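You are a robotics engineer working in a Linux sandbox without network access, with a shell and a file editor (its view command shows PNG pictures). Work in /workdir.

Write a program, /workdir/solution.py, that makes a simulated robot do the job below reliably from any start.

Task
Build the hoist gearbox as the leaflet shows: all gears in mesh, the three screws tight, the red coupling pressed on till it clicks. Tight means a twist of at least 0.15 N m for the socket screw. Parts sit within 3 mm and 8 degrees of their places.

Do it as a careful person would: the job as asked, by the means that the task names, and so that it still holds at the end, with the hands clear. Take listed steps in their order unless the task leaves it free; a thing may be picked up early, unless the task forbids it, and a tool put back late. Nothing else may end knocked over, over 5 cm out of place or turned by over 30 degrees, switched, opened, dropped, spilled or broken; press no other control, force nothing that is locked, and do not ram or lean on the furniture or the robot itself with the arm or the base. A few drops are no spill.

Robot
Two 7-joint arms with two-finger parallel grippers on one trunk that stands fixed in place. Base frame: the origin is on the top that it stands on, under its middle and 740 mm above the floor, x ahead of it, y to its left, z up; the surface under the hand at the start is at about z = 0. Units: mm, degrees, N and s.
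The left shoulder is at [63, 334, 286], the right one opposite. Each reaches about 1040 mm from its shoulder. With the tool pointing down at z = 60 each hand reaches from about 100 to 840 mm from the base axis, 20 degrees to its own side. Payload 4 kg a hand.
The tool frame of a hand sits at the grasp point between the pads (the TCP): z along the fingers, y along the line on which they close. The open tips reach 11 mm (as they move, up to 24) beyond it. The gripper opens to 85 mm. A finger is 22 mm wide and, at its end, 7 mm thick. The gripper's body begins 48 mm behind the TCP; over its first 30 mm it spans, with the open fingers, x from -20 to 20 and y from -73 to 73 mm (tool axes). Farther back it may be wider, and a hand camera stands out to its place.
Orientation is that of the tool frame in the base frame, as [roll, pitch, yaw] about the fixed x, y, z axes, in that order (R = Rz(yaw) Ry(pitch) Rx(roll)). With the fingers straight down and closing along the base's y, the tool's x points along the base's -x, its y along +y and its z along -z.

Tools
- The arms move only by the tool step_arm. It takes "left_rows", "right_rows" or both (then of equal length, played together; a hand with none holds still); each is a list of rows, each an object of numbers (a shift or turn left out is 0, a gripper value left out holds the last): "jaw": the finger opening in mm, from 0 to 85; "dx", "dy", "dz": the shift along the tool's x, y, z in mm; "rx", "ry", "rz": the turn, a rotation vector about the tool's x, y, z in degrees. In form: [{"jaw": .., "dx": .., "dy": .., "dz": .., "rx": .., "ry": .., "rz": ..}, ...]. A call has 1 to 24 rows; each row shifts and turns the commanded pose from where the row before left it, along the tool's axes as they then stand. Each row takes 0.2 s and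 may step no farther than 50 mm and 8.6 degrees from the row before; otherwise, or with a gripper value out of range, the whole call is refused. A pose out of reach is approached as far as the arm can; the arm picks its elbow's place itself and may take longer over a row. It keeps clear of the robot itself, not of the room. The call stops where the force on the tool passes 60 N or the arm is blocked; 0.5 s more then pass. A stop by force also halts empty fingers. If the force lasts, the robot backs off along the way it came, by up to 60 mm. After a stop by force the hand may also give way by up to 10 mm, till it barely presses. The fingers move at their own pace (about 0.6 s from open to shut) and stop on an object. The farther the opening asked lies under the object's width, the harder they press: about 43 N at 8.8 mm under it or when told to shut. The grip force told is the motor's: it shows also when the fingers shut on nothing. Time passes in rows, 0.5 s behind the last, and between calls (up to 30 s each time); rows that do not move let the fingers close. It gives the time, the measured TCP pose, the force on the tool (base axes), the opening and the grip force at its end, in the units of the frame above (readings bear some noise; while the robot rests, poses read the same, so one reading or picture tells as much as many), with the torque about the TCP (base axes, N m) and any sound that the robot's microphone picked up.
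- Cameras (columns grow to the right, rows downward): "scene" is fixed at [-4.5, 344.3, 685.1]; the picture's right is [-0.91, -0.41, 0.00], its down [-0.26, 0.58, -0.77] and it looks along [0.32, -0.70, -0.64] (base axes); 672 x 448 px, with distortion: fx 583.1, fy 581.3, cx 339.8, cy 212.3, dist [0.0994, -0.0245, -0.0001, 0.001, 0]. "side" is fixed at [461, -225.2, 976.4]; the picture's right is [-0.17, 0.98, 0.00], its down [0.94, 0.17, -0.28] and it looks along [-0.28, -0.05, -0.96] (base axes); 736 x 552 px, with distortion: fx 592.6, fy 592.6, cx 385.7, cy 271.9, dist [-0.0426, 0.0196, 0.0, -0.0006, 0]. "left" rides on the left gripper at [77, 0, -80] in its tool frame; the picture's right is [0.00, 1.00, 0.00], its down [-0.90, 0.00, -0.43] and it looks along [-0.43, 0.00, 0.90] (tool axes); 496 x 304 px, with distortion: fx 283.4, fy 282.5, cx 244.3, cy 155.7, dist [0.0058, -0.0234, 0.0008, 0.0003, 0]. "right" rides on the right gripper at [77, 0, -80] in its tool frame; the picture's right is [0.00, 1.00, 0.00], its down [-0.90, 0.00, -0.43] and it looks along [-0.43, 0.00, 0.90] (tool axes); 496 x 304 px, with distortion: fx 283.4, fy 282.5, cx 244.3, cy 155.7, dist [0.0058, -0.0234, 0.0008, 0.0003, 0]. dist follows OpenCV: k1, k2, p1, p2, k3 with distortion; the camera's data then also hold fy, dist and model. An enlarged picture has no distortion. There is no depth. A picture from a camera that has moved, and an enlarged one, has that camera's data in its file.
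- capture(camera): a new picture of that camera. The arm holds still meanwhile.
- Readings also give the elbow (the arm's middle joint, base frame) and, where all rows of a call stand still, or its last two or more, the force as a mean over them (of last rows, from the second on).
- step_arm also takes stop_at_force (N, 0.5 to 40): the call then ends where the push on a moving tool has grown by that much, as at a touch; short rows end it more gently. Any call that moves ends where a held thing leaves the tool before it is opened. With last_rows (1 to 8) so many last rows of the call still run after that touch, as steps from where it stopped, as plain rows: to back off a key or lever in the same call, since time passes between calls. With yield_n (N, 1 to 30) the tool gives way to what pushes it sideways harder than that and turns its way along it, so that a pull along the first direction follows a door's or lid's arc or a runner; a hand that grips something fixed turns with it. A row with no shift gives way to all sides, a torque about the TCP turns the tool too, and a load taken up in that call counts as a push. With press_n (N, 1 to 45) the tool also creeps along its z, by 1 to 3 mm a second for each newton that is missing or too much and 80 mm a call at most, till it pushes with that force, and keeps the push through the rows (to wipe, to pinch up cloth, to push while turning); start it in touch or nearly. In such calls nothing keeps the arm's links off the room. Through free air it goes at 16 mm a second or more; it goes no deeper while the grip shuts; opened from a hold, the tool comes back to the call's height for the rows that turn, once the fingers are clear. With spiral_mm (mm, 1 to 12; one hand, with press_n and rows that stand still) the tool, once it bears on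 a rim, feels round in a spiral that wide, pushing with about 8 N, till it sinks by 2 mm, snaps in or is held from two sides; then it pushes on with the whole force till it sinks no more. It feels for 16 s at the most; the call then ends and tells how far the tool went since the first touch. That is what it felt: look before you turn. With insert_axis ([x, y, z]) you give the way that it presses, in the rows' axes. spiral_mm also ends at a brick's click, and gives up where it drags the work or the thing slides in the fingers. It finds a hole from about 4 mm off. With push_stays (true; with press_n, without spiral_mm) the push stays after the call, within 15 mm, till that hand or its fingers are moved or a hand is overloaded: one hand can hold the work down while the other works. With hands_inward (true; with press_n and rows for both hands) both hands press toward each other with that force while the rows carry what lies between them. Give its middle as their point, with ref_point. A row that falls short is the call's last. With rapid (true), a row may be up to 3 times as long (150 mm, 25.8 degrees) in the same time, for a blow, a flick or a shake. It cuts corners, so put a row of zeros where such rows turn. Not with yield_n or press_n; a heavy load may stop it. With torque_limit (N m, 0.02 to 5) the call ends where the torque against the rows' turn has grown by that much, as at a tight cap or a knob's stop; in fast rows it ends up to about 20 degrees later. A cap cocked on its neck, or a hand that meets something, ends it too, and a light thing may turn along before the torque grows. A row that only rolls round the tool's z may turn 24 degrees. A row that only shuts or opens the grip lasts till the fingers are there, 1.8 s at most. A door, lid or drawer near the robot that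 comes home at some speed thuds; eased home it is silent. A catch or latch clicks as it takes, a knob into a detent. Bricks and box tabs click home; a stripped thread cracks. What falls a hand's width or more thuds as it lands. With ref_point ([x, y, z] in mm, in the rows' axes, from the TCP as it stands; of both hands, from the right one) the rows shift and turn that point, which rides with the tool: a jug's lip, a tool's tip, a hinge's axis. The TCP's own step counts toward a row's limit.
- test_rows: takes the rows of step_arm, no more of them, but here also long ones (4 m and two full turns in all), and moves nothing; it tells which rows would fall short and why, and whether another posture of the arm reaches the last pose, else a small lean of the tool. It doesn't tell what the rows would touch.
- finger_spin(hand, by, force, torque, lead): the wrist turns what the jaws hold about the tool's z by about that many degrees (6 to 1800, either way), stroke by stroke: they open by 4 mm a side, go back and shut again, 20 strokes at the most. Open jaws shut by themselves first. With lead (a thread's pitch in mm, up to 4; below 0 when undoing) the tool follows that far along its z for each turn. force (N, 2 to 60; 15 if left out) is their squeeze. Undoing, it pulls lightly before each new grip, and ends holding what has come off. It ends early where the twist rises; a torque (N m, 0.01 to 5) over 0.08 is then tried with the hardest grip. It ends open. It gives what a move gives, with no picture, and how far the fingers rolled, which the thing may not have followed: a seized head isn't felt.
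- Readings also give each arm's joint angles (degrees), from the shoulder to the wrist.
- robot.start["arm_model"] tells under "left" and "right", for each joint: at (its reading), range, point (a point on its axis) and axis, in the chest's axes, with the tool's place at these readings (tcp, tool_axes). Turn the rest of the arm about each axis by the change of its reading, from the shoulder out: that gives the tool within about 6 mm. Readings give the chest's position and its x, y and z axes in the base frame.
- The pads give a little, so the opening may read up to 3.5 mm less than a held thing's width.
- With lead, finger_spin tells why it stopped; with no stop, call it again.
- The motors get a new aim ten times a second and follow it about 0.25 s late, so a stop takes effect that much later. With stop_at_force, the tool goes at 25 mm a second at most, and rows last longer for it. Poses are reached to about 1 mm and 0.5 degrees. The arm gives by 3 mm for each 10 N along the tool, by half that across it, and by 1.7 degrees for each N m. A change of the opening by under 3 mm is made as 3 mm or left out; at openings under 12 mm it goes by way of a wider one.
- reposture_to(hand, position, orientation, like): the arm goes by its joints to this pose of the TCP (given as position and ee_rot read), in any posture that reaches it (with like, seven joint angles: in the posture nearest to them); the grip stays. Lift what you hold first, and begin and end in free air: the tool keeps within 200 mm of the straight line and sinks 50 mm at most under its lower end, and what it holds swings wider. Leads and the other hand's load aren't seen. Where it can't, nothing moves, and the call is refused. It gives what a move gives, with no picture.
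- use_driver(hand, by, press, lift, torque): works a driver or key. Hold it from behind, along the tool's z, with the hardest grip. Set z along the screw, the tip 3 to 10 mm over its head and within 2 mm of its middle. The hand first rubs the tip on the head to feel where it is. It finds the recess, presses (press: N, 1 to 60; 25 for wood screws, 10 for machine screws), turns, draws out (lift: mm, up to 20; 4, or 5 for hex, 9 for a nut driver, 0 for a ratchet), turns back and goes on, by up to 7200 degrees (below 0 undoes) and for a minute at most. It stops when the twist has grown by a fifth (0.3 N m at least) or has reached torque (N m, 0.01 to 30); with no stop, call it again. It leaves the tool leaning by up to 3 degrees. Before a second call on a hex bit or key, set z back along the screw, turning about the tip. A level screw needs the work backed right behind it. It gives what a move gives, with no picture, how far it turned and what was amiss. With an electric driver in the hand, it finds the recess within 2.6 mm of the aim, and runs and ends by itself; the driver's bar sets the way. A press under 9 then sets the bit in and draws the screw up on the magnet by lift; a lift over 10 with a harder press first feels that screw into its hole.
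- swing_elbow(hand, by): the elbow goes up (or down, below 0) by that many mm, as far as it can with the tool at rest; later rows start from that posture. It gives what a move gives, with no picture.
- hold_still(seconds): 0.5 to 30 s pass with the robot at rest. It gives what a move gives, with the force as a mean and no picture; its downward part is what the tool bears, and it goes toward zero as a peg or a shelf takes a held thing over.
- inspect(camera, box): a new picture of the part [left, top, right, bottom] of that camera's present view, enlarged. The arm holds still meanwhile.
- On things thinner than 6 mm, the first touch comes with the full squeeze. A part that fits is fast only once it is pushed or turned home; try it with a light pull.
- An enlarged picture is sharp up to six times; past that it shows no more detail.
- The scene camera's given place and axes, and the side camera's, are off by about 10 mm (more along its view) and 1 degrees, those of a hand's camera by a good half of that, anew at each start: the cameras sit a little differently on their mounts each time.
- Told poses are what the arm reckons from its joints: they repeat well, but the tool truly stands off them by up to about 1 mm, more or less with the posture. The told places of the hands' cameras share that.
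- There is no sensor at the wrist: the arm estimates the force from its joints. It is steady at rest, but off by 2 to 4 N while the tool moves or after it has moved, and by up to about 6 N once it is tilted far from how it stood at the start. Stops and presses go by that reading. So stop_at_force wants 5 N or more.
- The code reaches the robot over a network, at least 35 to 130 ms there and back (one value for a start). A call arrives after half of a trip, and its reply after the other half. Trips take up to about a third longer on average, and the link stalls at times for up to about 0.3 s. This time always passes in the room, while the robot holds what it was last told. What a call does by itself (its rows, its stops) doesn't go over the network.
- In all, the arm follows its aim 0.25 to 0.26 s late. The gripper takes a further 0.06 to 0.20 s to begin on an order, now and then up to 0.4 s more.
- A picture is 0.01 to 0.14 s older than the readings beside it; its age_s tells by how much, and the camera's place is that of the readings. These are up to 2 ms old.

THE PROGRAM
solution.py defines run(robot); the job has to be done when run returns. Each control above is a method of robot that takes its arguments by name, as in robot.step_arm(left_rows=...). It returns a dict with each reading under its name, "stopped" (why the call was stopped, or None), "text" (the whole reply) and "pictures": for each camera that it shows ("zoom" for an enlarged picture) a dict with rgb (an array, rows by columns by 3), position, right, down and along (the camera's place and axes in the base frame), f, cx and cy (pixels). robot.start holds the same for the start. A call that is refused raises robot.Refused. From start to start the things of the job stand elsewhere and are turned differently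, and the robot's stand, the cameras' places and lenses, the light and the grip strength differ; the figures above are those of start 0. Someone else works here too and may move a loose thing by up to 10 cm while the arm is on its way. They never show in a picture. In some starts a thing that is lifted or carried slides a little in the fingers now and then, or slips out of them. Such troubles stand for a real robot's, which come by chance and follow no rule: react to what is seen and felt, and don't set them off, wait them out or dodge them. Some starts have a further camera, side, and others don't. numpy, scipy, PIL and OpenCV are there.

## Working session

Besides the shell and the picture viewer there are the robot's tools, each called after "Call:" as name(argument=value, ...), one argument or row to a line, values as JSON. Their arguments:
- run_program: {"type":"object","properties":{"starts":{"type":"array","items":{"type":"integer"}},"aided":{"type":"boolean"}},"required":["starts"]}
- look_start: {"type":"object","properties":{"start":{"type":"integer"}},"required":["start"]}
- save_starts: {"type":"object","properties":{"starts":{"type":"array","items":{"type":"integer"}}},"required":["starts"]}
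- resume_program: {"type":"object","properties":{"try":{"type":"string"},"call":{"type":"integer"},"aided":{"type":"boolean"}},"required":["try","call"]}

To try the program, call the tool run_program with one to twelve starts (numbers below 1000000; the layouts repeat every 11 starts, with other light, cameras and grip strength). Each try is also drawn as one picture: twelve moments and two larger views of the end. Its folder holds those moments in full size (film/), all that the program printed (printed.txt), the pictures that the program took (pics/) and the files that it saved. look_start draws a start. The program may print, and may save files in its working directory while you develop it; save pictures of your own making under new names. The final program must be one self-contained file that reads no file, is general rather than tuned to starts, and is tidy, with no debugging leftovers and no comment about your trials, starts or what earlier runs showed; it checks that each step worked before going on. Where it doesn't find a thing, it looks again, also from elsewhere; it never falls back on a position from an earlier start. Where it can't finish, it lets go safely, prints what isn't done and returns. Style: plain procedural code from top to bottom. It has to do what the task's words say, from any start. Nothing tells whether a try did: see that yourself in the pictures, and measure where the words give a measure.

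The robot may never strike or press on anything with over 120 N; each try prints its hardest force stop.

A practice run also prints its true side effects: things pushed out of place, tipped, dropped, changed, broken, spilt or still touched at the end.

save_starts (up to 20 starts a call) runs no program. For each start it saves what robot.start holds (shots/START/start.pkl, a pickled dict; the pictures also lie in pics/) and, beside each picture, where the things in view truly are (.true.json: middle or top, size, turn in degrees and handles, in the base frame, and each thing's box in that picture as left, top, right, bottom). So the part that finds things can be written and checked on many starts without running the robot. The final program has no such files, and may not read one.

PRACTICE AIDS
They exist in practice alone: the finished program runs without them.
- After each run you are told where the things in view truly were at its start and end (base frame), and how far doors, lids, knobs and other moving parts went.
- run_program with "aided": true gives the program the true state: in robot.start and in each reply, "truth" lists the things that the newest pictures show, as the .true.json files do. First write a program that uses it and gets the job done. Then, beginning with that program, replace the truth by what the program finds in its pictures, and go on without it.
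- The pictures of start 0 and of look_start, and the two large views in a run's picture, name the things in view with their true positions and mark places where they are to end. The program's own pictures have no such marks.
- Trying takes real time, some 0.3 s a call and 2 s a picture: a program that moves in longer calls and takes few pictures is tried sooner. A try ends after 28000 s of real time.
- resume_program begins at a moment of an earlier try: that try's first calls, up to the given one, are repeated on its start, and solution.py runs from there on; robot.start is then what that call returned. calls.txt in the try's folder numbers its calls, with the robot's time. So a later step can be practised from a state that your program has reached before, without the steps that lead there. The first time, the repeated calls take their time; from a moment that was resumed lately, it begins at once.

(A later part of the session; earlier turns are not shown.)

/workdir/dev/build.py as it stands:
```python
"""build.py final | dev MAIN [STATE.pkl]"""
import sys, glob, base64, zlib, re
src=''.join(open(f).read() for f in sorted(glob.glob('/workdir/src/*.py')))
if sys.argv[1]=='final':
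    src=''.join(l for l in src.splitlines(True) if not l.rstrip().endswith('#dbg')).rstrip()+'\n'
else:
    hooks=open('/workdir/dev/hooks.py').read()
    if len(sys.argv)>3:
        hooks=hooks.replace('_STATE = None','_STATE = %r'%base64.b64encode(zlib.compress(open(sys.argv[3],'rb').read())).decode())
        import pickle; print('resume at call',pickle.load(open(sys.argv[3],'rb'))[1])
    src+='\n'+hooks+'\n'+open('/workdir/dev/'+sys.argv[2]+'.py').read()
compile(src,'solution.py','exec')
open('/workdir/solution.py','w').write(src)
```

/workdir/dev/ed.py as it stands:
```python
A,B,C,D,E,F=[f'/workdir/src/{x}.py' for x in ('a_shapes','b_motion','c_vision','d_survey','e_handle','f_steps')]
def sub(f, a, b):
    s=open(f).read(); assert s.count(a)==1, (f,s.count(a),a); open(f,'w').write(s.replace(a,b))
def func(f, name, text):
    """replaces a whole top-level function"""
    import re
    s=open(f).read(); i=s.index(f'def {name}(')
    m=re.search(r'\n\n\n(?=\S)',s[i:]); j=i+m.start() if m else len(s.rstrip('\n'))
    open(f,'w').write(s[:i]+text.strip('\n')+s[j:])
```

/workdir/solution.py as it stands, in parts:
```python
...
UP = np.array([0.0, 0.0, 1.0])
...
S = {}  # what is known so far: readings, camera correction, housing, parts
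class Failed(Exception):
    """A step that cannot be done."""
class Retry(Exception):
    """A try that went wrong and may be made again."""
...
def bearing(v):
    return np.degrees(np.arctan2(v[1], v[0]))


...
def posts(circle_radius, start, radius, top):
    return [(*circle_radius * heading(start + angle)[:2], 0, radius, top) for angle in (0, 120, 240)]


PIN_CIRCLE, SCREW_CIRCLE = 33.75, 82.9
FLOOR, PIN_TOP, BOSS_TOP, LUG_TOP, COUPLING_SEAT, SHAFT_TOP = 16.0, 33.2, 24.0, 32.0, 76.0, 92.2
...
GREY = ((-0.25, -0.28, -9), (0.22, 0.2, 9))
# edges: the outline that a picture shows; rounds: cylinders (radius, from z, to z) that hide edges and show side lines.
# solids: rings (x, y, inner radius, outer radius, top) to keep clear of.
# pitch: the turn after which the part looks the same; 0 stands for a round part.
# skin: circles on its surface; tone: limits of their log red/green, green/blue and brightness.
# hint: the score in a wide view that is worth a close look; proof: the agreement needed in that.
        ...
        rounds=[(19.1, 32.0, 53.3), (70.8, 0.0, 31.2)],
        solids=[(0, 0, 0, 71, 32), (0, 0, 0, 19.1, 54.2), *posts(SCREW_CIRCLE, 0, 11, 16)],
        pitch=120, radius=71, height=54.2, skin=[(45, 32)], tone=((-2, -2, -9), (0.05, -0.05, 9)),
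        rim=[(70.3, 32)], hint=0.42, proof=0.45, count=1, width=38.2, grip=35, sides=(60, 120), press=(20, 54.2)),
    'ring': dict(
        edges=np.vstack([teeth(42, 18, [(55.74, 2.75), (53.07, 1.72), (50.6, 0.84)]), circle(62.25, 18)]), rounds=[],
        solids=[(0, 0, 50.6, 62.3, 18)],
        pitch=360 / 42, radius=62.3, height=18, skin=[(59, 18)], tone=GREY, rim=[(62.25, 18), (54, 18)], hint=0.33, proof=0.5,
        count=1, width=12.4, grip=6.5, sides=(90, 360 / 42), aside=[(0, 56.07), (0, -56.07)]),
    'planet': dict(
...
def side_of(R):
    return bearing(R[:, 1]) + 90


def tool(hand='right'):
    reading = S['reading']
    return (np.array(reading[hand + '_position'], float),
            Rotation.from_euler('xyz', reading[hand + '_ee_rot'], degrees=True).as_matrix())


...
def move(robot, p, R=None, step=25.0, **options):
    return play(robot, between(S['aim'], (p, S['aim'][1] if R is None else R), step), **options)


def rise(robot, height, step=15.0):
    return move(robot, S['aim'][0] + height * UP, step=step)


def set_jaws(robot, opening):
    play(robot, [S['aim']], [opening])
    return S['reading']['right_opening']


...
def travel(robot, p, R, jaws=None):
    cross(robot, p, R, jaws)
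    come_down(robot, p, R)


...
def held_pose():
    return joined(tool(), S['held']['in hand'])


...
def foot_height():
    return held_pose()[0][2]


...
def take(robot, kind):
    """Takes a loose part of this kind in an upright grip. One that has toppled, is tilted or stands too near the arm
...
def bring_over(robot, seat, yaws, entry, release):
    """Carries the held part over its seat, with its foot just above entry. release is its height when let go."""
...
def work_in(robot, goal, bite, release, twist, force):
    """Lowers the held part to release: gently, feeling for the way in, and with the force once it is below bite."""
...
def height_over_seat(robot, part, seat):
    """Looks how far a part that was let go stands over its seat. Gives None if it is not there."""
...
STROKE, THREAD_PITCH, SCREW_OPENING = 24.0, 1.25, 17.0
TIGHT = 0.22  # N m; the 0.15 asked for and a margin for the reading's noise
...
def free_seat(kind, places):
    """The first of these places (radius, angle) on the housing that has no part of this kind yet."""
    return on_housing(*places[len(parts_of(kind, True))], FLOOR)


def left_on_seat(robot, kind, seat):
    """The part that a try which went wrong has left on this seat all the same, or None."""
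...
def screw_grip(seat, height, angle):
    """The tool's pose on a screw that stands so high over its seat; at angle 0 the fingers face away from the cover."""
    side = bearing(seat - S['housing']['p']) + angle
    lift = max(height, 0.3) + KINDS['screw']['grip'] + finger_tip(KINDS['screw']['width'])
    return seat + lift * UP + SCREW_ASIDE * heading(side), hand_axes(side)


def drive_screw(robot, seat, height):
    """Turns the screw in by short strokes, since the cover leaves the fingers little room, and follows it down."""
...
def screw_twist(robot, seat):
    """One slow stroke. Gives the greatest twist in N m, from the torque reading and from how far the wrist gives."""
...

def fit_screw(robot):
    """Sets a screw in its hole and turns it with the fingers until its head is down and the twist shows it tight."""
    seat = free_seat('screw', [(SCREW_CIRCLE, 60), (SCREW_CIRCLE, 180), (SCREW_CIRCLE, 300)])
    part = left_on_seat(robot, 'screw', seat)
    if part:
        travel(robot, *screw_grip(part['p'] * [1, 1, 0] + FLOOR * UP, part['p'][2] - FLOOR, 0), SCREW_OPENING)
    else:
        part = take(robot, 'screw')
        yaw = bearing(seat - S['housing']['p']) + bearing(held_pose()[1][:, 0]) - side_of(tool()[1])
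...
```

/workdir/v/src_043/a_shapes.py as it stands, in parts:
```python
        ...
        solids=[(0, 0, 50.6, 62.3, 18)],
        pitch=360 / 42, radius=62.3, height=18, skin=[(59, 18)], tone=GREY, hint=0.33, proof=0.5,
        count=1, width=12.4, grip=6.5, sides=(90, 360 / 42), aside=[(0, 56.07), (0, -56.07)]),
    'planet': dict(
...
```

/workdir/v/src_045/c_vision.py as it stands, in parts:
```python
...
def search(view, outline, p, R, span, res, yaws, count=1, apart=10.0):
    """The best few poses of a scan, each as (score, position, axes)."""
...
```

```bash
cd /workdir; for s in 86 88 90 89 92; do echo == $s; grep "twists\|CHECKPOINT screw\|crack\|snap\|click" runs/045_start$s/log.txt | cut -c1-150; done; grep -l crack runs/04*/full.txt
```

```text
== 86
[602 t1055] twists 0.15 [-0.03 -0.15 -0.03  0.29  0.39  0.37  0.32  0.33  0.22  0.23]
[603 t1056] CHECKPOINT screw1 call 603
[653 t1224] twists 0.49 [-0.04 -0.05 -0.15  0.07  0.16  0.34  0.23  0.24  0.12  0.13]
[654 t1225] CHECKPOINT screw2 call 654
[704 t1395] twists 0.33 [0.11 0.03 0.26 0.28 0.24 0.22 0.21 0.14 0.08 0.06]
[705 t1396] CHECKPOINT screw3 call 705
== 88
[411 t771] twists 0.23 [ 0.09 -0.03  0.09  0.32  0.5   0.4   0.38  0.24  0.28  0.21]
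[412 t772] CHECKPOINT screw1 call 412
[466 t949] twists 0.04 [0.19 0.17 0.05 0.11 0.27 0.42 0.39 0.44 0.4  0.31]
[467 t950] CHECKPOINT screw2 call 467
[520 t1128] twists 0.35 [-0.05  0.13  0.36  0.4   0.37  0.34  0.35  0.12  0.22  0.2 ]
[521 t1130] CHECKPOINT screw3 call 521
   #540 heard: snap
== 90
[420 t727] twists -0.26 [0.21 0.3  0.28 0.22 0.26 0.23 0.31 0.33 0.3  0.33]
[421 t728] CHECKPOINT screw1 call 421
[474 t897] twists 0.31 [ 0.1  -0.03 -0.12  0.12  0.39  0.47  0.34  0.32  0.22  0.22]
[475 t898] CHECKPOINT screw2 call 475
[526 t1066] twists -0.14 [0.02 0.04 0.28 0.4  0.33 0.37 0.24 0.23 0.24 0.08]
[527 t1067] CHECKPOINT screw3 call 527
== 89
[394 t702] twists -0.10 [0.04 0.03 0.06 0.02 0.31 0.51 0.46 0.38 0.39 0.33]
[395 t704] CHECKPOINT screw1 call 395
[450 t881] twists 0.02 [ 0.24  0.1   0.12  0.2   0.    0.17  0.03 -0.03  0.07  0.32]
[468 t913] twists 0.04 [ 0.28  0.22  0.17  0.09 -0.09  0.08 -0.06 -0.04 -0.11  0.16]
[469 t914] CHECKPOINT screw2 call 469
[520 t1086] twists 0.16 [-0.25 -0.03  0.27  0.36  0.22  0.29  0.21  0.18  0.13  0.02]
[521 t1087] CHECKPOINT screw3 call 521
== 92
[463 t774] twists 0.12 [-0.08 -0.1  -0.03 -0.09 -0.15 -0.04 -0.03 -0.14 -0.01 -0.14]
[486 t847] twists -0.20 [ 0.39  0.28  0.23  0.15  0.06  0.04 -0.03 -0.12 -0.04  0.26]
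[487 t848] CHECKPOINT screw1 call 487
[528 t954] twists 0.35 [-0.08  0.06 -0.05  0.08 -0.09  0.01  0.08  0.03  0.02  0.04]
[551 t1022] twists 0.32 [ 0.05 -0.1  -0.09 -0.2  -0.04  0.33  0.48  0.42  0.44  0.32]
[552 t1023] CHECKPOINT screw2 call 552
[592 t1126] twists 0.28 [ 0.07  0.1   0.06  0.08  0.07  0.04 -0.03  0.06  0.04 -0.07]
[615 t1198] twists 0.11 [-0.14 -0.07  0.23  0.59  0.43  0.47  0.38  0.31  0.38  0.23]
[616 t1200] CHECKPOINT screw3 call 616
```

```bash
cd /workdir; p(){ awk -v a=$2 -v b=$3 '{n=$1; gsub(/[#\[]/,"",n); if (n+0>=a && n+0<=b) print}' runs/045_start$1/full.txt | sed 's/ j\[[^]]*\]//' | cut -c1-150; }; p 89 404 469; echo; p 92 446 487
```

```text
   #404 [165.6, -90.0, 142.8] [-179.8, -0.2, -180.0] F[0.0, -0.9, -2.8] T[-0.04, 0.08, -0.08] o12.8 g46.2  
[405 t718] in hand screw 90 0.86 [1.   0.65 0.  ] [-0.    0.08 -0.  ]
   #406 [166.5, -91.1, 82.7] [-179.8, -0.3, 179.9] F[-1.8, -1.5, -0.4] T[0.13, -0.25, -0.07] o12.8 g46.9 {'stop_at_force': 14} 
   #407 [167.3, -90.2, 76.5] [-179.8, -0.3, 179.9] F[-1.3, -1.5, 0.7] T[0.1, -0.14, -0.01] o12.8 g46.6 {'stop_at_force': 14} 
   #408 [166.6, -90.9, 76.1] [-179.8, -0.3, -180.0] F[-0.2, -1.7, -0.6] T[-0.02, -0.04, -0.04] o12.8 g46.7 {'stop_at_force': 14} 
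   #409 [167.6, -90.3, 77.2] [-179.9, -0.2, 179.9] F[1.3, -1.9, -0.8] T[0.08, 0.3, -0.05] o12.8 g46.5 {'stop_at_force': 14} 
   #410 [167.2, -90.7, 76.5] [-179.8, -0.3, 179.9] F[0.5, -1.9, -1.0] T[0.16, 0.15, 0.01] o12.8 g47.1 {'stop_at_force': 14} 
[410 t727] over [ 0.   -0.14  0.02] [-0.1   0.18  0.02]
   #411 [167.4, -89.8, 67.2] [-179.9, -0.2, 179.9] F[0.2, -0.3, -1.2] T[0.06, 0.2, -0.01] o11.6 g46.5 {'stop_at_force': 8} stopped in row 5 (right han
[411 t729] push 8 True [172.79 -89.23  25.73] [0.2, -0.3, -1.2]
   #412 [167.4, -89.8, 67.2] [-179.9, -0.2, 179.9] F[0.2, -0.3, -0.8] T[0.06, 0.18, -0.01] o11.6 g47.4 {'stop_at_force': 8} stopped in row 3 (right ha
[412 t730] push 8 True [172.79 -89.23  25.73] [0.2, -0.3, -0.8]
   #413 [167.7, -87.7, 67.0] [180.0, 0.0, 155.8] F[3.2, -0.9, 2.7] T[0.12, 0.05, 0.08] o11.6 g46.8  
   #414 [167.7, -87.7, 66.9] [179.9, 0.0, 155.8] F[-0.6, -1.1, -0.3] T[0.14, 0.09, 0.07] o17.6 g0.2  
[415 t733] seated screw 91 0.93 [0.31 0.61 7.59] [  0.18  -0.   115.5 ]
   #416 [166.8, -87.6, 65.2] [179.8, 0.0, 155.3] F[-0.1, -1.5, 0.5] T[0.23, 0.23, 0.09] o17.6 g0.1  
   #417 [167.1, -87.5, 65.4] [-180.0, 0.0, 155.4] F[1.7, -0.5, 1.9] T[0.3, 0.08, 0.06] o11.6 g46.9 {'rapid': True} 
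   #418 [166.4, -87.0, 63.9] [179.8, -0.1, 155.6] F[-2.2, 0.1, -0.8] T[0.19, -0.1, -0.15] o13.2 g47.0 {'rapid': True} 
   #419 [166.8, -87.1, 64.2] [180.0, 0.0, 155.5] F[-1.0, -0.9, 3.2] T[0.33, 0.19, -0.09] o11.6 g46.9 {'rapid': True} 
   #420 [166.7, -87.0, 63.4] [-180.0, 0.0, 155.3] F[-1.5, -1.0, -1.1] T[0.3, -0.02, -0.04] o12.4 g46.6 {'rapid': True} 
   #421 [166.6, -86.9, 62.8] [-180.0, -0.2, 155.3] F[-3.6, 0.1, -1.3] T[0.18, -0.18, -0.11] o12.4 g47.1 {'rapid': True} 
   #422 [166.9, -87.0, 62.8] [-179.9, 0.0, 155.1] F[-0.3, -0.4, 1.7] T[0.23, 0.02, 0.03] o11.6 g47.0 {'rapid': True} 
   #423 [166.4, -87.5, 61.7] [179.9, -0.1, 155.3] F[-2.2, -0.2, 0.0] T[0.17, -0.02, -0.17] o13.2 g47.3 {'rapid': True} 
   #424 [166.7, -87.6, 61.6] [-180.0, -0.1, 155.4] F[-0.7, -0.1, 2.3] T[0.06, 0.06, 0.03] o11.6 g47.3 {'rapid': True} 
   #425 [166.8, -87.6, 60.4] [-180.0, -0.2, 155.4] F[-1.7, -2.1, -2.2] T[0.17, -0.12, 0.05] o17.6 g0.0  
[426 t801] seated screw 92 0.96 [-0.07 -0.14  3.14] [  0.16   0.05 115.5 ]
   #427 [166.9, -87.4, 60.6] [-180.0, -0.1, 155.4] F[-1.7, -2.1, -2.2] T[0.18, -0.11, 0.05] o17.6 g0.1  
   #428 [166.3, -87.2, 60.0] [179.9, -0.1, 155.6] F[-2.6, 0.2, -0.3] T[0.25, -0.11, 0.08] o13.2 g46.9 {'rapid': True} 
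   #429 [166.6, -87.2, 60.1] [-179.8, 0.0, 155.6] F[-3.2, 1.3, -0.9] T[0.08, 0.07, 0.08] o11.6 g47.0 {'rapid': True} 
   #430 [166.5, -87.0, 58.7] [-179.9, -0.2, 155.6] F[-2.9, -0.6, -1.8] T[0.31, -0.07, -0.02] o12.8 g46.7 {'rapid': True} 
   #431 [166.6, -87.1, 58.8] [179.9, -0.2, 155.5] F[0.8, 0.0, -0.9] T[0.19, 0.1, -0.03] o11.6 g46.4 {'rapid': True} 
   #432 [166.3, -86.9, 58.5] [180.0, -0.2, 155.7] F[-1.3, 1.0, -0.9] T[0.01, 0.3, -0.09] o13.2 g46.8 {'rapid': True} 
   #433 [166.4, -87.0, 58.8] [-179.9, 0.1, 156.5] F[-1.7, -0.1, 5.1] T[0.2, 0.07, 0.48] o12.0 g47.0 {'rapid': True} 
   #434 [166.6, -87.1, 58.8] [179.9, 0.1, 155.9] F[-0.4, -0.6, 4.2] T[0.07, -0.07, 0.18] o11.6 g46.9 {'rapid': True} 
   #435 [166.5, -87.0, 59.0] [-179.9, 0.0, 155.8] F[-2.6, -0.1, 4.0] T[0.11, 0.07, 0.15] o11.6 g46.8 {'rapid': True} 
   #436 [167.2, -88.1, 57.9] [-179.9, 0.0, 155.7] F[-0.7, -1.6, -1.3] T[0.11, 0.02, -0.11] o16.4 g0.0  
[437 t868] seated screw 93 0.95 [ 0.13  0.26 -0.12] [  0.13  -0.   115.5 ]
   #438 [167.1, -93.0, 57.1] [179.9, 0.1, -156.6] F[-0.4, 0.5, -0.8] T[-0.11, 0.1, -0.02] o16.4 g0.0  
   #439 [167.0, -92.2, 57.6] [179.8, 0.2, -156.5] F[-1.3, 1.5, -1.8] T[0.09, 0.14, 0.05] o12.8 g47.0  
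   #440 [166.7, -91.8, 57.8] [179.9, -0.2, -160.8] F[-0.3, 1.3, 0.3] T[0.1, -0.1, 0.12] o12.8 g46.8  
   #441 [166.2, -91.3, 57.4] [179.9, -0.1, -166.0] F[-1.9, 2.4, 0.1] T[-0.26, -0.07, 0.08] o13.2 g46.5  
   #442 [165.9, -90.8, 57.5] [-179.9, 0.0, -170.7] F[-0.2, 1.2, -0.2] T[-0.16, 0.19, 0.07] o13.2 g46.9  
   #443 [165.9, -90.3, 57.9] [180.0, -0.1, -175.4] F[-0.6, 0.8, -0.1] T[-0.1, 0.04, 0.16] o13.2 g46.7  
   #444 [165.9, -89.6, 57.8] [179.9, -0.1, 179.3] F[-0.1, -0.2, -0.4] T[0.06, 0.21, 0.06] o12.8 g46.3  
   #445 [165.7, -89.2, 57.8] [179.9, -0.1, 174.9] F[0.8, 0.1, -1.6] T[0.05, 0.26, 0.16] o12.8 g46.6  
   #446 [166.1, -88.6, 57.6] [179.9, 0.0, 169.7] F[-1.0, 1.7, -1.4] T[0.03, 0.21, 0.12] o12.4 g46.7  
   #447 [166.3, -88.1, 57.8] [179.8, 0.1, 164.9] F[-3.7, 3.1, -1.7] T[-0.19, -0.08, -0.01] o12.0 g46.7  
   #448 [166.4, -87.7, 58.6] [179.7, 0.0, 160.3] F[0.5, -0.2, 0.1] T[0.01, 0.1, 0.08] o11.6 g47.0  
   #449 [166.6, -87.2, 58.8] [-179.9, 0.0, 155.9] F[0.1, -1.9, 3.1] T[0.18, -0.03, 0.34] o11.6 g47.0  
   #450 [166.5, -87.3, 58.7] [180.0, 0.0, 155.9] F[-0.8, -2.2, -0.9] T[0.18, -0.05, 0.1] o17.6 g0.1  
[450 t881] twists 0.02 [ 0.24  0.1   0.12  0.2   0.    0.17  0.03 -0.03  0.07  0.32]
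   #451 [166.6, -87.2, 58.8] [180.0, 0.0, 155.9] F[-0.8, -2.2, -0.8] T[0.19, -0.05, 0.1] o17.6 g0.0  
   #452 [166.6, -87.1, 58.9] [-179.9, 0.0, 155.6] F[1.3, -0.6, 2.4] T[0.21, 0.14, 0.27] o11.6 g46.4 {'rapid': True} 
   #453 [166.5, -87.1, 59.0] [-179.9, -0.2, 155.6] F[-1.1, -2.4, 3.0] T[0.29, 0.11, 0.13] o11.6 g46.9 {'rapid': True} 
   #454 [166.5, -87.1, 58.9] [-179.9, -0.2, 155.6] F[0.6, -2.5, -1.3] T[0.17, 0.21, -0.04] o17.6 g0.0  
[455 t900] seated screw 94 0.96 [-0.06 -0.13 -0.05] [  0.15  -0.02 115.5 ]
   #456 [166.5, -93.4, 58.1] [179.9, 0.0, -156.5] F[0.6, -0.9, -2.0] T[-0.01, 0.05, -0.03] o17.6 g0.1  
   #457 [166.3, -92.5, 58.2] [179.8, 0.0, -156.4] F[0.6, 0.8, -2.5] T[0.15, 0.26, 0.09] o12.4 g46.8  
   #458 [165.9, -92.0, 58.3] [-180.0, 0.1, -160.8] F[0.7, 0.6, -0.6] T[0.0, 0.18, 0.27] o12.8 g46.7  
   #459 [165.9, -91.4, 58.3] [179.8, 0.0, -165.7] F[-2.5, 2.1, -0.7] T[-0.02, 0.15, 0.2] o12.8 g47.0  
   #460 [165.5, -90.9, 58.4] [-179.9, 0.2, -170.6] F[-0.6, 1.7, -1.0] T[0.03, 0.18, 0.17] o13.2 g46.3  
   #461 [165.9, -90.4, 58.5] [179.9, 0.2, -175.5] F[-2.2, 1.5, 2.3] T[0.21, 0.14, 0.07] o13.2 g46.6  
   #462 [166.4, -89.6, 58.4] [-180.0, -0.1, 179.4] F[-3.1, 0.6, 2.8] T[0.08, 0.07, -0.13] o13.2 g46.7  
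   #463 [166.4, -89.2, 58.5] [179.9, 0.0, 174.7] F[-2.0, 1.0, 1.6] T[-0.01, -0.07, 0.15] o12.8 g46.4  
   #464 [166.3, -88.7, 58.4] [179.8, 0.0, 169.7] F[-1.0, -0.4, 2.6] T[0.21, 0.07, -0.01] o12.8 g47.0  
   #465 [166.5, -88.2, 58.5] [179.7, 0.0, 165.1] F[-0.1, 0.4, 2.4] T[0.13, 0.16, -0.08] o12.4 g47.1  
   #466 [166.7, -87.5, 58.8] [180.0, 0.1, 159.9] F[-0.9, -0.7, 2.4] T[0.28, 0.1, 0.02] o11.6 g46.6  
   #467 [166.9, -87.1, 58.9] [179.9, 0.2, 155.8] F[-0.2, -0.2, 2.3] T[0.22, 0.12, 0.15] o11.2 g47.0  
   #468 [166.9, -87.2, 58.9] [179.9, 0.1, 155.7] F[0.3, -0.8, -1.4] T[0.05, 0.13, 0.0] o17.6 g0.0  
[468 t913] twists 0.04 [ 0.28  0.22  0.17  0.09 -0.09  0.08 -0.06 -0.04 -0.11  0.16]
   #469 [166.8, -87.7, 92.3] [179.8, 0.2, 155.7] F[-0.1, -0.4, -1.6] T[-0.09, 0.06, 0.02] o17.6 g0.0  
[469 t914] CHECKPOINT screw2 call 469

   #446 [301.7, -14.7, 62.3] [-179.6, 0.0, 35.6] F[2.9, -1.3, 1.5] T[-0.16, 0.14, -0.14] o11.2 g58.9 {'rapid': True} 
   #447 [301.6, -14.6, 61.7] [-179.4, -0.2, 35.8] F[2.0, 2.8, 0.6] T[-0.33, -0.02, -0.11] o11.5 g58.8 {'rapid': True} 
   #448 [301.7, -14.4, 61.0] [-179.8, -0.1, 35.3] F[1.4, 0.8, 0.9] T[-0.4, -0.51, 0.13] o11.2 g58.5 {'rapid': True} 
   #449 [300.9, -14.5, 60.4] [-179.8, -0.1, 35.7] F[0.7, -0.7, 0.5] T[-0.22, 0.0, 0.13] o17.1 g0.1  
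[450 t762] seated screw 118 0.97 [ 0.02 -0.02  2.55] [ 0.03  0.01 -3.8 ]
   #451 [296.4, -11.7, 57.7] [-179.9, -0.2, 84.0] F[0.3, 0.1, 0.6] T[-0.14, 0.05, -0.08] o17.1 g0.1  
   #452 [297.1, -11.9, 57.5] [180.0, -0.2, 83.9] F[0.9, 0.2, 0.7] T[-0.22, -0.27, 0.03] o12.9 g58.3  
   #453 [297.6, -11.7, 57.6] [-179.9, -0.2, 78.9] F[1.5, 1.1, 2.3] T[-0.14, -0.39, 0.01] o12.9 g58.7  
   #454 [298.2, -11.6, 57.6] [-179.8, 0.0, 74.0] F[2.6, 1.2, 1.6] T[-0.18, -0.29, 0.04] o12.9 g58.8  
   #455 [298.6, -11.8, 57.6] [-179.9, -0.2, 69.5] F[2.0, 0.0, 0.6] T[0.0, -0.41, 0.0] o12.9 g58.3  
   #456 [299.2, -12.2, 57.5] [-179.7, -0.3, 64.5] F[2.6, 1.1, 1.2] T[-0.2, -0.25, -0.01] o12.9 g58.5  
   #457 [299.7, -12.4, 57.5] [-179.7, -0.2, 59.4] F[1.0, 1.4, 0.4] T[-0.37, -0.45, 0.06] o12.9 g58.8  
   #458 [300.5, -12.9, 57.7] [-179.6, -0.2, 55.0] F[3.0, 1.0, 0.2] T[-0.23, -0.09, 0.03] o12.9 g58.8  
   #459 [300.9, -13.3, 57.6] [-179.5, -0.3, 50.2] F[1.6, 0.5, 2.2] T[-0.06, -0.15, 0.06] o12.9 g59.0  
   #460 [300.8, -13.7, 57.5] [-179.4, -0.2, 45.1] F[1.0, -0.1, 1.4] T[-0.18, -0.31, 0.02] o12.9 g58.7  
   #461 [301.2, -14.1, 57.5] [-179.4, -0.1, 40.6] F[1.9, 0.2, 0.9] T[-0.13, -0.28, 0.1] o12.9 g58.8  
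   #462 [301.9, -14.6, 57.2] [-179.4, 0.0, 35.5] F[3.7, -0.1, 1.3] T[-0.12, 0.04, 0.01] o12.9 g58.2  
   #463 [300.7, -14.7, 58.2] [-179.4, -0.1, 35.5] F[-1.2, -0.4, 0.5] T[-0.17, -0.23, -0.06] o17.5 g0.0  
[463 t774] twists 0.12 [-0.08 -0.1  -0.03 -0.09 -0.15 -0.04 -0.03 -0.14 -0.01 -0.14]
   #464 [301.0, -14.7, 60.2] [-179.4, -0.1, 35.5] F[-0.7, 0.2, 0.1] T[-0.32, -0.17, -0.02] o17.5 g0.0  
   #465 [301.8, -14.8, 59.0] [-179.4, -0.1, 35.5] F[2.0, 0.0, 1.8] T[-0.24, -0.18, 0.06] o12.9 g58.8 {'rapid': True} 
   #466 [301.2, -14.9, 59.8] [-179.6, 0.1, 35.7] F[0.5, -1.8, 4.5] T[-0.33, -0.24, -0.06] o11.2 g58.7 {'rapid': True} 
   #467 [301.2, -14.9, 59.2] [-179.6, 0.0, 35.8] F[-1.3, -1.5, 3.8] T[-0.15, -0.44, 0.04] o11.5 g58.7 {'rapid': True} 
   #468 [302.0, -14.5, 58.7] [-179.8, -0.1, 35.5] F[1.9, 0.0, 3.0] T[-0.23, -0.02, 0.14] o11.2 g57.9 {'rapid': True} 
   #469 [301.6, -14.7, 58.9] [-179.8, 0.0, 36.3] F[-0.6, -0.3, 1.3] T[-0.05, -0.48, 0.31] o11.5 g58.9 {'rapid': True} 
   #470 [301.7, -14.7, 58.7] [-179.8, -0.1, 36.2] F[-0.7, -1.3, 2.4] T[-0.14, -0.27, 0.15] o11.5 g58.6 {'rapid': True} 
   #471 [301.7, -14.7, 58.9] [-179.7, 0.0, 36.2] F[0.4, 0.7, 3.5] T[-0.1, -0.16, 0.18] o11.5 g58.7 {'rapid': True} 
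   #472 [301.3, -14.6, 57.5] [-179.7, 0.0, 35.7] F[-0.7, -0.8, 0.3] T[0.06, -0.22, 0.04] o17.1 g0.1  
[473 t834] seated screw 119 0.97 [-0.11  0.17 -0.25] [ 0.01  0.01 -3.8 ]
   #474 [296.1, -12.1, 58.0] [-179.8, -0.2, 83.8] F[0.0, 1.8, -0.4] T[-0.32, 0.0, 0.07] o17.1 g0.0  
   #475 [297.1, -11.9, 57.8] [-179.9, -0.3, 83.9] F[2.4, -0.7, 0.2] T[-0.07, -0.02, 0.19] o12.9 g58.8  
   #476 [297.7, -11.7, 57.8] [-179.6, 0.1, 79.7] F[1.4, -0.5, 1.6] T[-0.09, -0.17, 0.36] o12.9 g58.5  
   #477 [298.1, -12.1, 57.9] [-179.9, -0.2, 74.7] F[3.8, 0.8, 0.6] T[-0.17, 0.05, 0.27] o13.3 g58.6  
   #478 [298.6, -12.1, 58.2] [-179.8, 0.0, 69.9] F[2.8, -0.3, 1.1] T[-0.05, -0.35, 0.16] o13.3 g58.3  
   #479 [299.0, -12.4, 58.3] [-179.9, 0.0, 64.7] F[3.2, -1.5, 0.5] T[0.05, 0.12, 0.24] o13.3 g59.2  
   #480 [299.6, -12.7, 58.3] [-179.6, -0.2, 59.8] F[1.3, -0.7, 2.2] T[0.02, -0.23, 0.12] o13.3 g58.6  
   #481 [300.1, -12.9, 58.3] [-179.6, 0.2, 54.9] F[0.4, -0.4, 1.1] T[-0.08, -0.5, 0.13] o12.9 g58.4  
   #482 [300.5, -13.4, 58.4] [-179.8, 0.2, 50.2] F[1.5, -2.4, 4.1] T[-0.12, -0.19, -0.05] o12.2 g58.6  
   #483 [301.1, -13.6, 58.6] [-179.7, 0.1, 45.2] F[1.6, -1.2, 5.3] T[-0.27, -0.1, -0.13] o11.9 g58.6  
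   #484 [301.3, -14.1, 58.8] [-179.8, -0.1, 40.6] F[2.2, 0.1, 3.1] T[-0.39, -0.22, -0.07] o11.5 g59.2  
   #485 [301.6, -14.6, 58.7] [-179.6, 0.1, 36.2] F[1.3, -2.2, 2.1] T[-0.08, -0.31, 0.29] o11.5 g59.0  
   #486 [301.5, -14.7, 58.5] [-179.6, 0.1, 36.2] F[-0.9, -0.8, -0.2] T[-0.06, -0.3, 0.02] o17.1 g0.0  
[486 t847] twists -0.20 [ 0.39  0.28  0.23  0.15  0.06  0.04 -0.03 -0.12 -0.04  0.26]
   #487 [300.7, -14.8, 93.0] [-179.6, 0.0, 35.7] F[-0.1, -0.6, -0.6] T[-0.18, -0.05, -0.04] o17.1 g0.1  
[487 t848] CHECKPOINT screw1 call 487
```

```bash
cd /workdir; cat > dev/z9.py <<'EOF'
import glob,re,numpy as np
rows=[]
for d in sorted(glob.glob('runs/04[0-9]*')+glob.glob('runs/03[3-9]*')):
    try: L=open(d+'/full.txt').read().splitlines()
    except: continue
    h=None
    for i,l in enumerate(L):
        m=re.search(r'seated screw \d+ \S+ \[([^]]*)\]',l)
        if m: h=float(m.group(1).split()[2])
        m=re.search(r'twists (\S+) \[([^]]*)\]',l)
        if m:
            t=np.array(m.group(2).split(),float)
            o=[float(re.search(r' o([\d.]+)',x).group(1)) for x in L[i-12:i-1]]
            T=[float(re.search(r'T\[[^,]*,[^,]*, ([^]]*)\]',x).group(1)) for x in L[i-11:i-1]]
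            rows.append((h,np.convolve(t,[.5,.5]).max(),np.ptp(o),max(T),float(m.group(1)),d))
a=np.array([r[:5] for r in rows]); print(len(a))
np.set_printoptions(precision=2,suppress=True,linewidth=170)
st=a[:,2]>0.7
print('stalled',st.sum(),'h',np.percentile(a[st,0],[0,1,5,50,95,99,100]),'tw',np.percentile(a[st,1],[0,1,5,50,95,100]))
print('free',(~st).sum())
for r in sorted(rows):
    if r[2]<=0.7 or r[0]>0.9 or r[1]<0.24: print(np.array(r[:5]),r[5][5:])
EOF
python3 dev/z9.py
```

```text
302
stalled 225 h [-0.7  -0.6  -0.39  0.19  1.01  1.25  2.21] tw [0.01 0.11 0.19 0.35 0.48 0.54]
free 77
[-0.38  0.2   2.1   0.18 -0.09] 034_start41
[-0.37  0.21  2.1   0.31  0.  ] 034_start41
[-0.26  0.17  1.5   0.25  0.2 ] 043_start72
[-0.26  0.23  2.2   0.41 -0.02] 039_start24
[-0.12  0.2   1.6   0.34  0.02] 045_start89
[-0.1   0.2   1.6   0.27  0.  ] 034_start41
[-0.02  0.17  1.6   0.22  0.02] 034_start41
[0.03 0.23 1.7  0.41 0.23] 042_start65
[0.03 0.33 0.5  0.33 0.28] 043_start60
[0.07 0.16 0.3  0.31 0.37] 042_start66
[ 0.07  0.32  0.4   0.39 -0.26] 045_start90
[0.12 0.34 0.4  0.45 0.06] 037_start2
[0.13 0.21 0.3  0.28 0.2 ] 042_start66
[0.14 0.1  2.1  0.2  0.64] 042_start64
[0.16 0.34 0.3  0.31 0.07] 042_start66
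[0.17 0.12 0.3  0.22 0.45] 042_start66
[0.22 0.16 1.7  0.3  0.61] 042_start64
[0.22 0.18 0.3  0.21 0.27] 042_start66
[0.23 0.23 1.6  0.25 0.23] 043_start80
[0.24 0.22 1.7  0.25 0.47] 042_start64
[0.25 0.23 1.6  0.31 0.21] 041_start58
[0.29 0.13 1.7  0.22 0.43] 042_start71
[0.33 0.22 1.7  0.15 0.13] 037_start6
[0.34 0.23 1.7  0.32 0.16] 040_start50
[ 0.35  0.21  1.7   0.2  -0.06] 040_start55
[ 0.36  0.18  1.7   0.2  -0.1 ] 040_start55
[ 0.36  0.21  0.3   0.2  -0.03] 034_start48
[0.43 0.17 1.7  0.19 0.  ] 040_start55
[0.48 0.18 2.1  0.26 0.07] 034_start48
[ 0.51  0.18  1.7   0.17 -0.05] 040_start55
[0.52 0.08 1.7  0.11 0.13] 040_start55
[0.53 0.2  0.3  0.22 0.03] 034_start48
[0.53 0.2  0.3  0.31 0.14] 034_start48
[ 0.55  0.31  0.3   0.36 -0.04] 034_start48
[0.56 0.18 1.8  0.35 0.55] 035_start28
[0.6  0.21 0.3  0.32 0.04] 034_start48
[0.63 0.17 0.3  0.27 0.06] 034_start48
[0.64 0.23 1.8  0.27 0.37] 035_start28
[0.71 0.21 0.3  0.26 0.13] 034_start48
[0.72 0.22 1.7  0.31 0.36] 042_start63
[ 0.75  0.23  1.6   0.17 -0.2 ] 034_start47
[0.76 0.27 0.6  0.33 0.33] 045_start86
[0.82 0.21 1.7  0.16 0.11] 040_start49
[ 0.91  0.32 13.1   0.36  0.15] 034_start42
[0.92 0.4  2.2  0.43 0.26] 045_start83
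[0.93 0.3  1.6  0.23 0.38] 043_start80
[ 0.94  0.4   2.1   0.46 -0.05] 043_start74
[0.95 0.27 1.6  0.45 0.61] 043_start79
[0.96 0.27 1.7  0.33 0.2 ] 043_start71
[0.99 0.4  1.7  0.41 0.2 ] 042_start65
[1.01 0.36 1.7  0.42 0.  ] 040_start57
[ 1.03  0.41  1.7   0.3  -0.01] 042_start71
[1.07 0.43 1.6  0.42 0.04] 034_start23
[1.08 0.22 2.1  0.29 0.09] 040_start49
[ 1.08  0.43 12.9   0.44 -0.14] 037_start5
[1.12 0.27 2.1  0.25 0.36] 043_start75
[1.12 0.33 1.6  0.35 0.12] 034_start23
[ 1.18  0.29  0.4   0.3  -0.06] 045_start81
[1.24 0.22 1.7  0.27 0.32] 040_start52
[1.24 0.28 1.3  0.29 0.17] 040_start23
[ 1.25  0.24  1.8   0.28 -0.26] 036_start43
[ 1.25  0.29  1.8   0.46 -0.07] 035_start28
[1.65 0.05 0.   0.18 0.15] 040_start51
[1.94 0.07 0.   0.24 0.78] 040_start53
[2.01 0.06 0.   0.22 0.09] 040_start53
[ 2.17 -0.04  0.   -0.04  0.15] 042_start71
[2.21 0.01 1.2  0.22 0.22] 045_start82
[2.21 0.02 0.   0.13 0.26] 043_start77
[ 2.22  0.02  0.   -0.02  0.05] 039_start20
[2.23 0.06 0.   0.13 0.35] 045_start92
[ 2.27  0.07  0.    0.09 -0.06] 043_start62
[2.27 0.1  0.   0.14 0.01] 045_start84
[2.3  0.03 0.   0.21 0.25] 043_start72
[ 2.32  0.07  0.    0.05 -0.19] 043_start71
[2.32 0.07 0.   0.3  0.24] 042_start65
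[2.34 0.06 0.   0.11 0.06] 042_start69
[ 2.35 -0.04  0.   -0.02  0.  ] 040_start59
[2.39 0.11 0.   0.21 0.19] 037_start5
[ 2.39  0.2   0.    0.45 -0.03] 039_start9
[ 2.4  -0.01  0.    0.08  0.03] 039_start24
[2.4  0.   0.   0.08 0.14] 039_start24
[ 2.41 -0.02  0.    0.02  0.24] 042_start67
[2.41 0.05 0.   0.17 0.06] 042_start62
[ 2.43  0.01  0.   -0.02 -0.13] 040_start59
[ 2.43  0.14  0.    0.19 -0.03] 039_start9
[ 2.45 -0.01  0.   -0.01  0.24] 040_start49
[2.45 0.09 0.   0.21 0.22] 039_start22
[ 2.48 -0.01  0.    0.02  0.42] 039_start20
[ 2.48  0.02  0.    0.08 -0.1 ] 039_start24
[ 2.48  0.05  0.    0.16 -0.11] 043_start62
[ 2.49  0.17  0.    0.15 -0.3 ] 043_start62
[ 2.49  0.18  0.    0.26 -0.05] 039_start26
[ 2.51  0.02  0.    0.   -0.01] 040_start56
[2.52 0.   0.   0.12 0.31] 040_start50
[ 2.55 -0.04  0.    0.1   0.12] 045_start92
[2.55 0.07 0.   0.12 0.07] 036_start43
[2.55 0.09 0.   0.13 0.28] 045_start92
[2.56 0.01 0.   0.17 0.4 ] 045_start82
[2.56 0.03 0.   0.2  0.39] 037_start2
[2.56 0.15 0.   0.22 0.06] 045_start84
[ 2.58  0.04  0.   -0.02 -0.13] 040_start56
[ 2.59 -0.01  0.    0.18  0.07] 043_start73
[ 2.59  0.04  0.    0.2  -0.08] 039_start26
[2.6  0.15 0.   0.19 0.04] 042_start65
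[ 2.62 -0.03  0.    0.   -0.02] 043_start72
[2.62 0.17 0.   0.26 0.03] 043_start74
[ 2.66  0.16  0.    0.36 -0.05] 039_start8
[2.68 0.03 0.   0.   0.05] 042_start63
[ 2.68  0.07  0.    0.06 -0.05] 042_start67
[ 2.69 -0.05  0.    0.14  0.22] 040_start50
[ 2.7   0.12  0.    0.17 -0.39] 039_start26
[ 2.72 -0.01  0.    0.07  0.57] 042_start63
[2.72 0.11 0.   0.14 0.01] 042_start68
[ 2.73 -0.01  0.    0.02  0.09] 040_start52
[ 2.73 -0.01  0.    0.06  0.25] 042_start69
[ 2.74 -0.01  0.    0.03 -0.11] 040_start59
[ 2.74  0.01  0.   -0.01  0.04] 042_start64
[ 2.76  0.04  0.    0.11 -0.13] 045_start82
[ 2.76  0.11  0.    0.08 -0.08] 041_start58
[2.78 0.04 0.   0.13 0.2 ] 045_start83
[2.79 0.03 0.   0.06 0.13] 040_start57
[ 2.8  -0.04  0.    0.07  0.4 ] 040_start51
[2.8  0.1  0.   0.17 0.13] 038_start4
```

```bash
cd /workdir; cat > dev/e47.py <<'EOF'
import sys; sys.path.insert(0,'/workdir/dev')
from ed import *
sub(A,"""        pitch=360 / 42, radius=62.3, height=18, skin=[(59, 18)], tone=GREY, rim=[(62.25, 18), (54, 18)], hint=0.33, proof=0.5,
        count=1, width=12.4, grip=6.5, sides=(90, 360 / 42), aside=[(0, 56.07), (0, -56.07)]),""",
"""        pitch=360 / 42, radius=62.3, height=18, skin=[(59, 18)], tone=GREY, hint=0.33, proof=0.5,
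        count=1, width=12.4, grip=6.5, sides=(90, 360 / 42), aside=[(0, 56.07), (0, -56.07)]),""")
sub(A,"        solids=[(0, 0, 50.6, 62.3, 18)],\n","        solids=[(0, 0, 50.6, 62.3, 18)], rim=[(62.25, 18), (54, 18)],\n")
sub(A,"*posts(SCREW_CIRCLE, 0, 11, 16)],\n","*posts(SCREW_CIRCLE, 0, 11, 16)], rim=[(70.3, 32)],\n")
sub(A,"        rim=[(70.3, 32)], hint=0.42","        hint=0.42")
sub(A,"to keep clear of.\n","to keep clear of.\n# rim: the circles (radius, z) of a wide part's top, by which it is found when it leans.\n")
func(F,'fit_screw','''
def tighten(robot, part, seat):
    """Turns a screw that stands in its hole until its head is down, or sinks no more, and the twist shows it tight."""
    before = np.inf
    for _ in range(20):
        height = height_over_seat(robot, part, seat)
        if height is None:
            rise(robot, 20)
            height = height_over_seat(robot, part, seat)
        if height is None:
            raise Retry('it is not in its hole')
        seat = np.r_[part['p'][:2], FLOOR]
        if (height < 1.3 or before - 0.5 < height < 2.8) and screw_twist(robot, seat) > TIGHT:
            return
        drive_screw(robot, seat, height)
        before = height
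    raise Failed('it does not get tight')


def fit_screw(robot):
    """Sets a screw in its hole and tightens it with the fingers."""
    seat = free_seat('screw', [(SCREW_CIRCLE, 60), (SCREW_CIRCLE, 180), (SCREW_CIRCLE, 300)])
    part = left_on_seat(robot, 'screw', seat)
    if part:
        travel(robot, *screw_grip(part['p'] * [1, 1, 0] + FLOOR * UP, part['p'][2] - FLOOR, 0), SCREW_OPENING)
    else:
        part = take(robot, 'screw')
        yaw = bearing(seat - S['housing']['p']) + bearing(held_pose()[1][:, 0]) - side_of(tool()[1])
        goal = bring_over(robot, seat, [yaw], LUG_TOP, BOSS_TOP)
        if not work_in(robot, goal, LUG_TOP - 4, BOSS_TOP - 0.5, 0, 8):
            raise Retry('it does not go in')
        move(robot, *screw_grip(seat, foot_height() - FLOOR - 0.8, -STROKE))
        part['p'], part['R'] = held_pose()
        S['held'] = None
        set_jaws(robot, SCREW_OPENING)
    tighten(robot, part, seat)
    rise(robot, 35)
    return part
''')
EOF
python3 dev/e47.py; python3 dev/build.py final; awk 'length>120' solution.py; python3 -m pyflakes solution.py 2>&1 | head; python3 dev/build.py dev t_all; rm -rf v/src_046; cp -r src v/src_046
```

```text
python3.13: No module named pyflakes
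```

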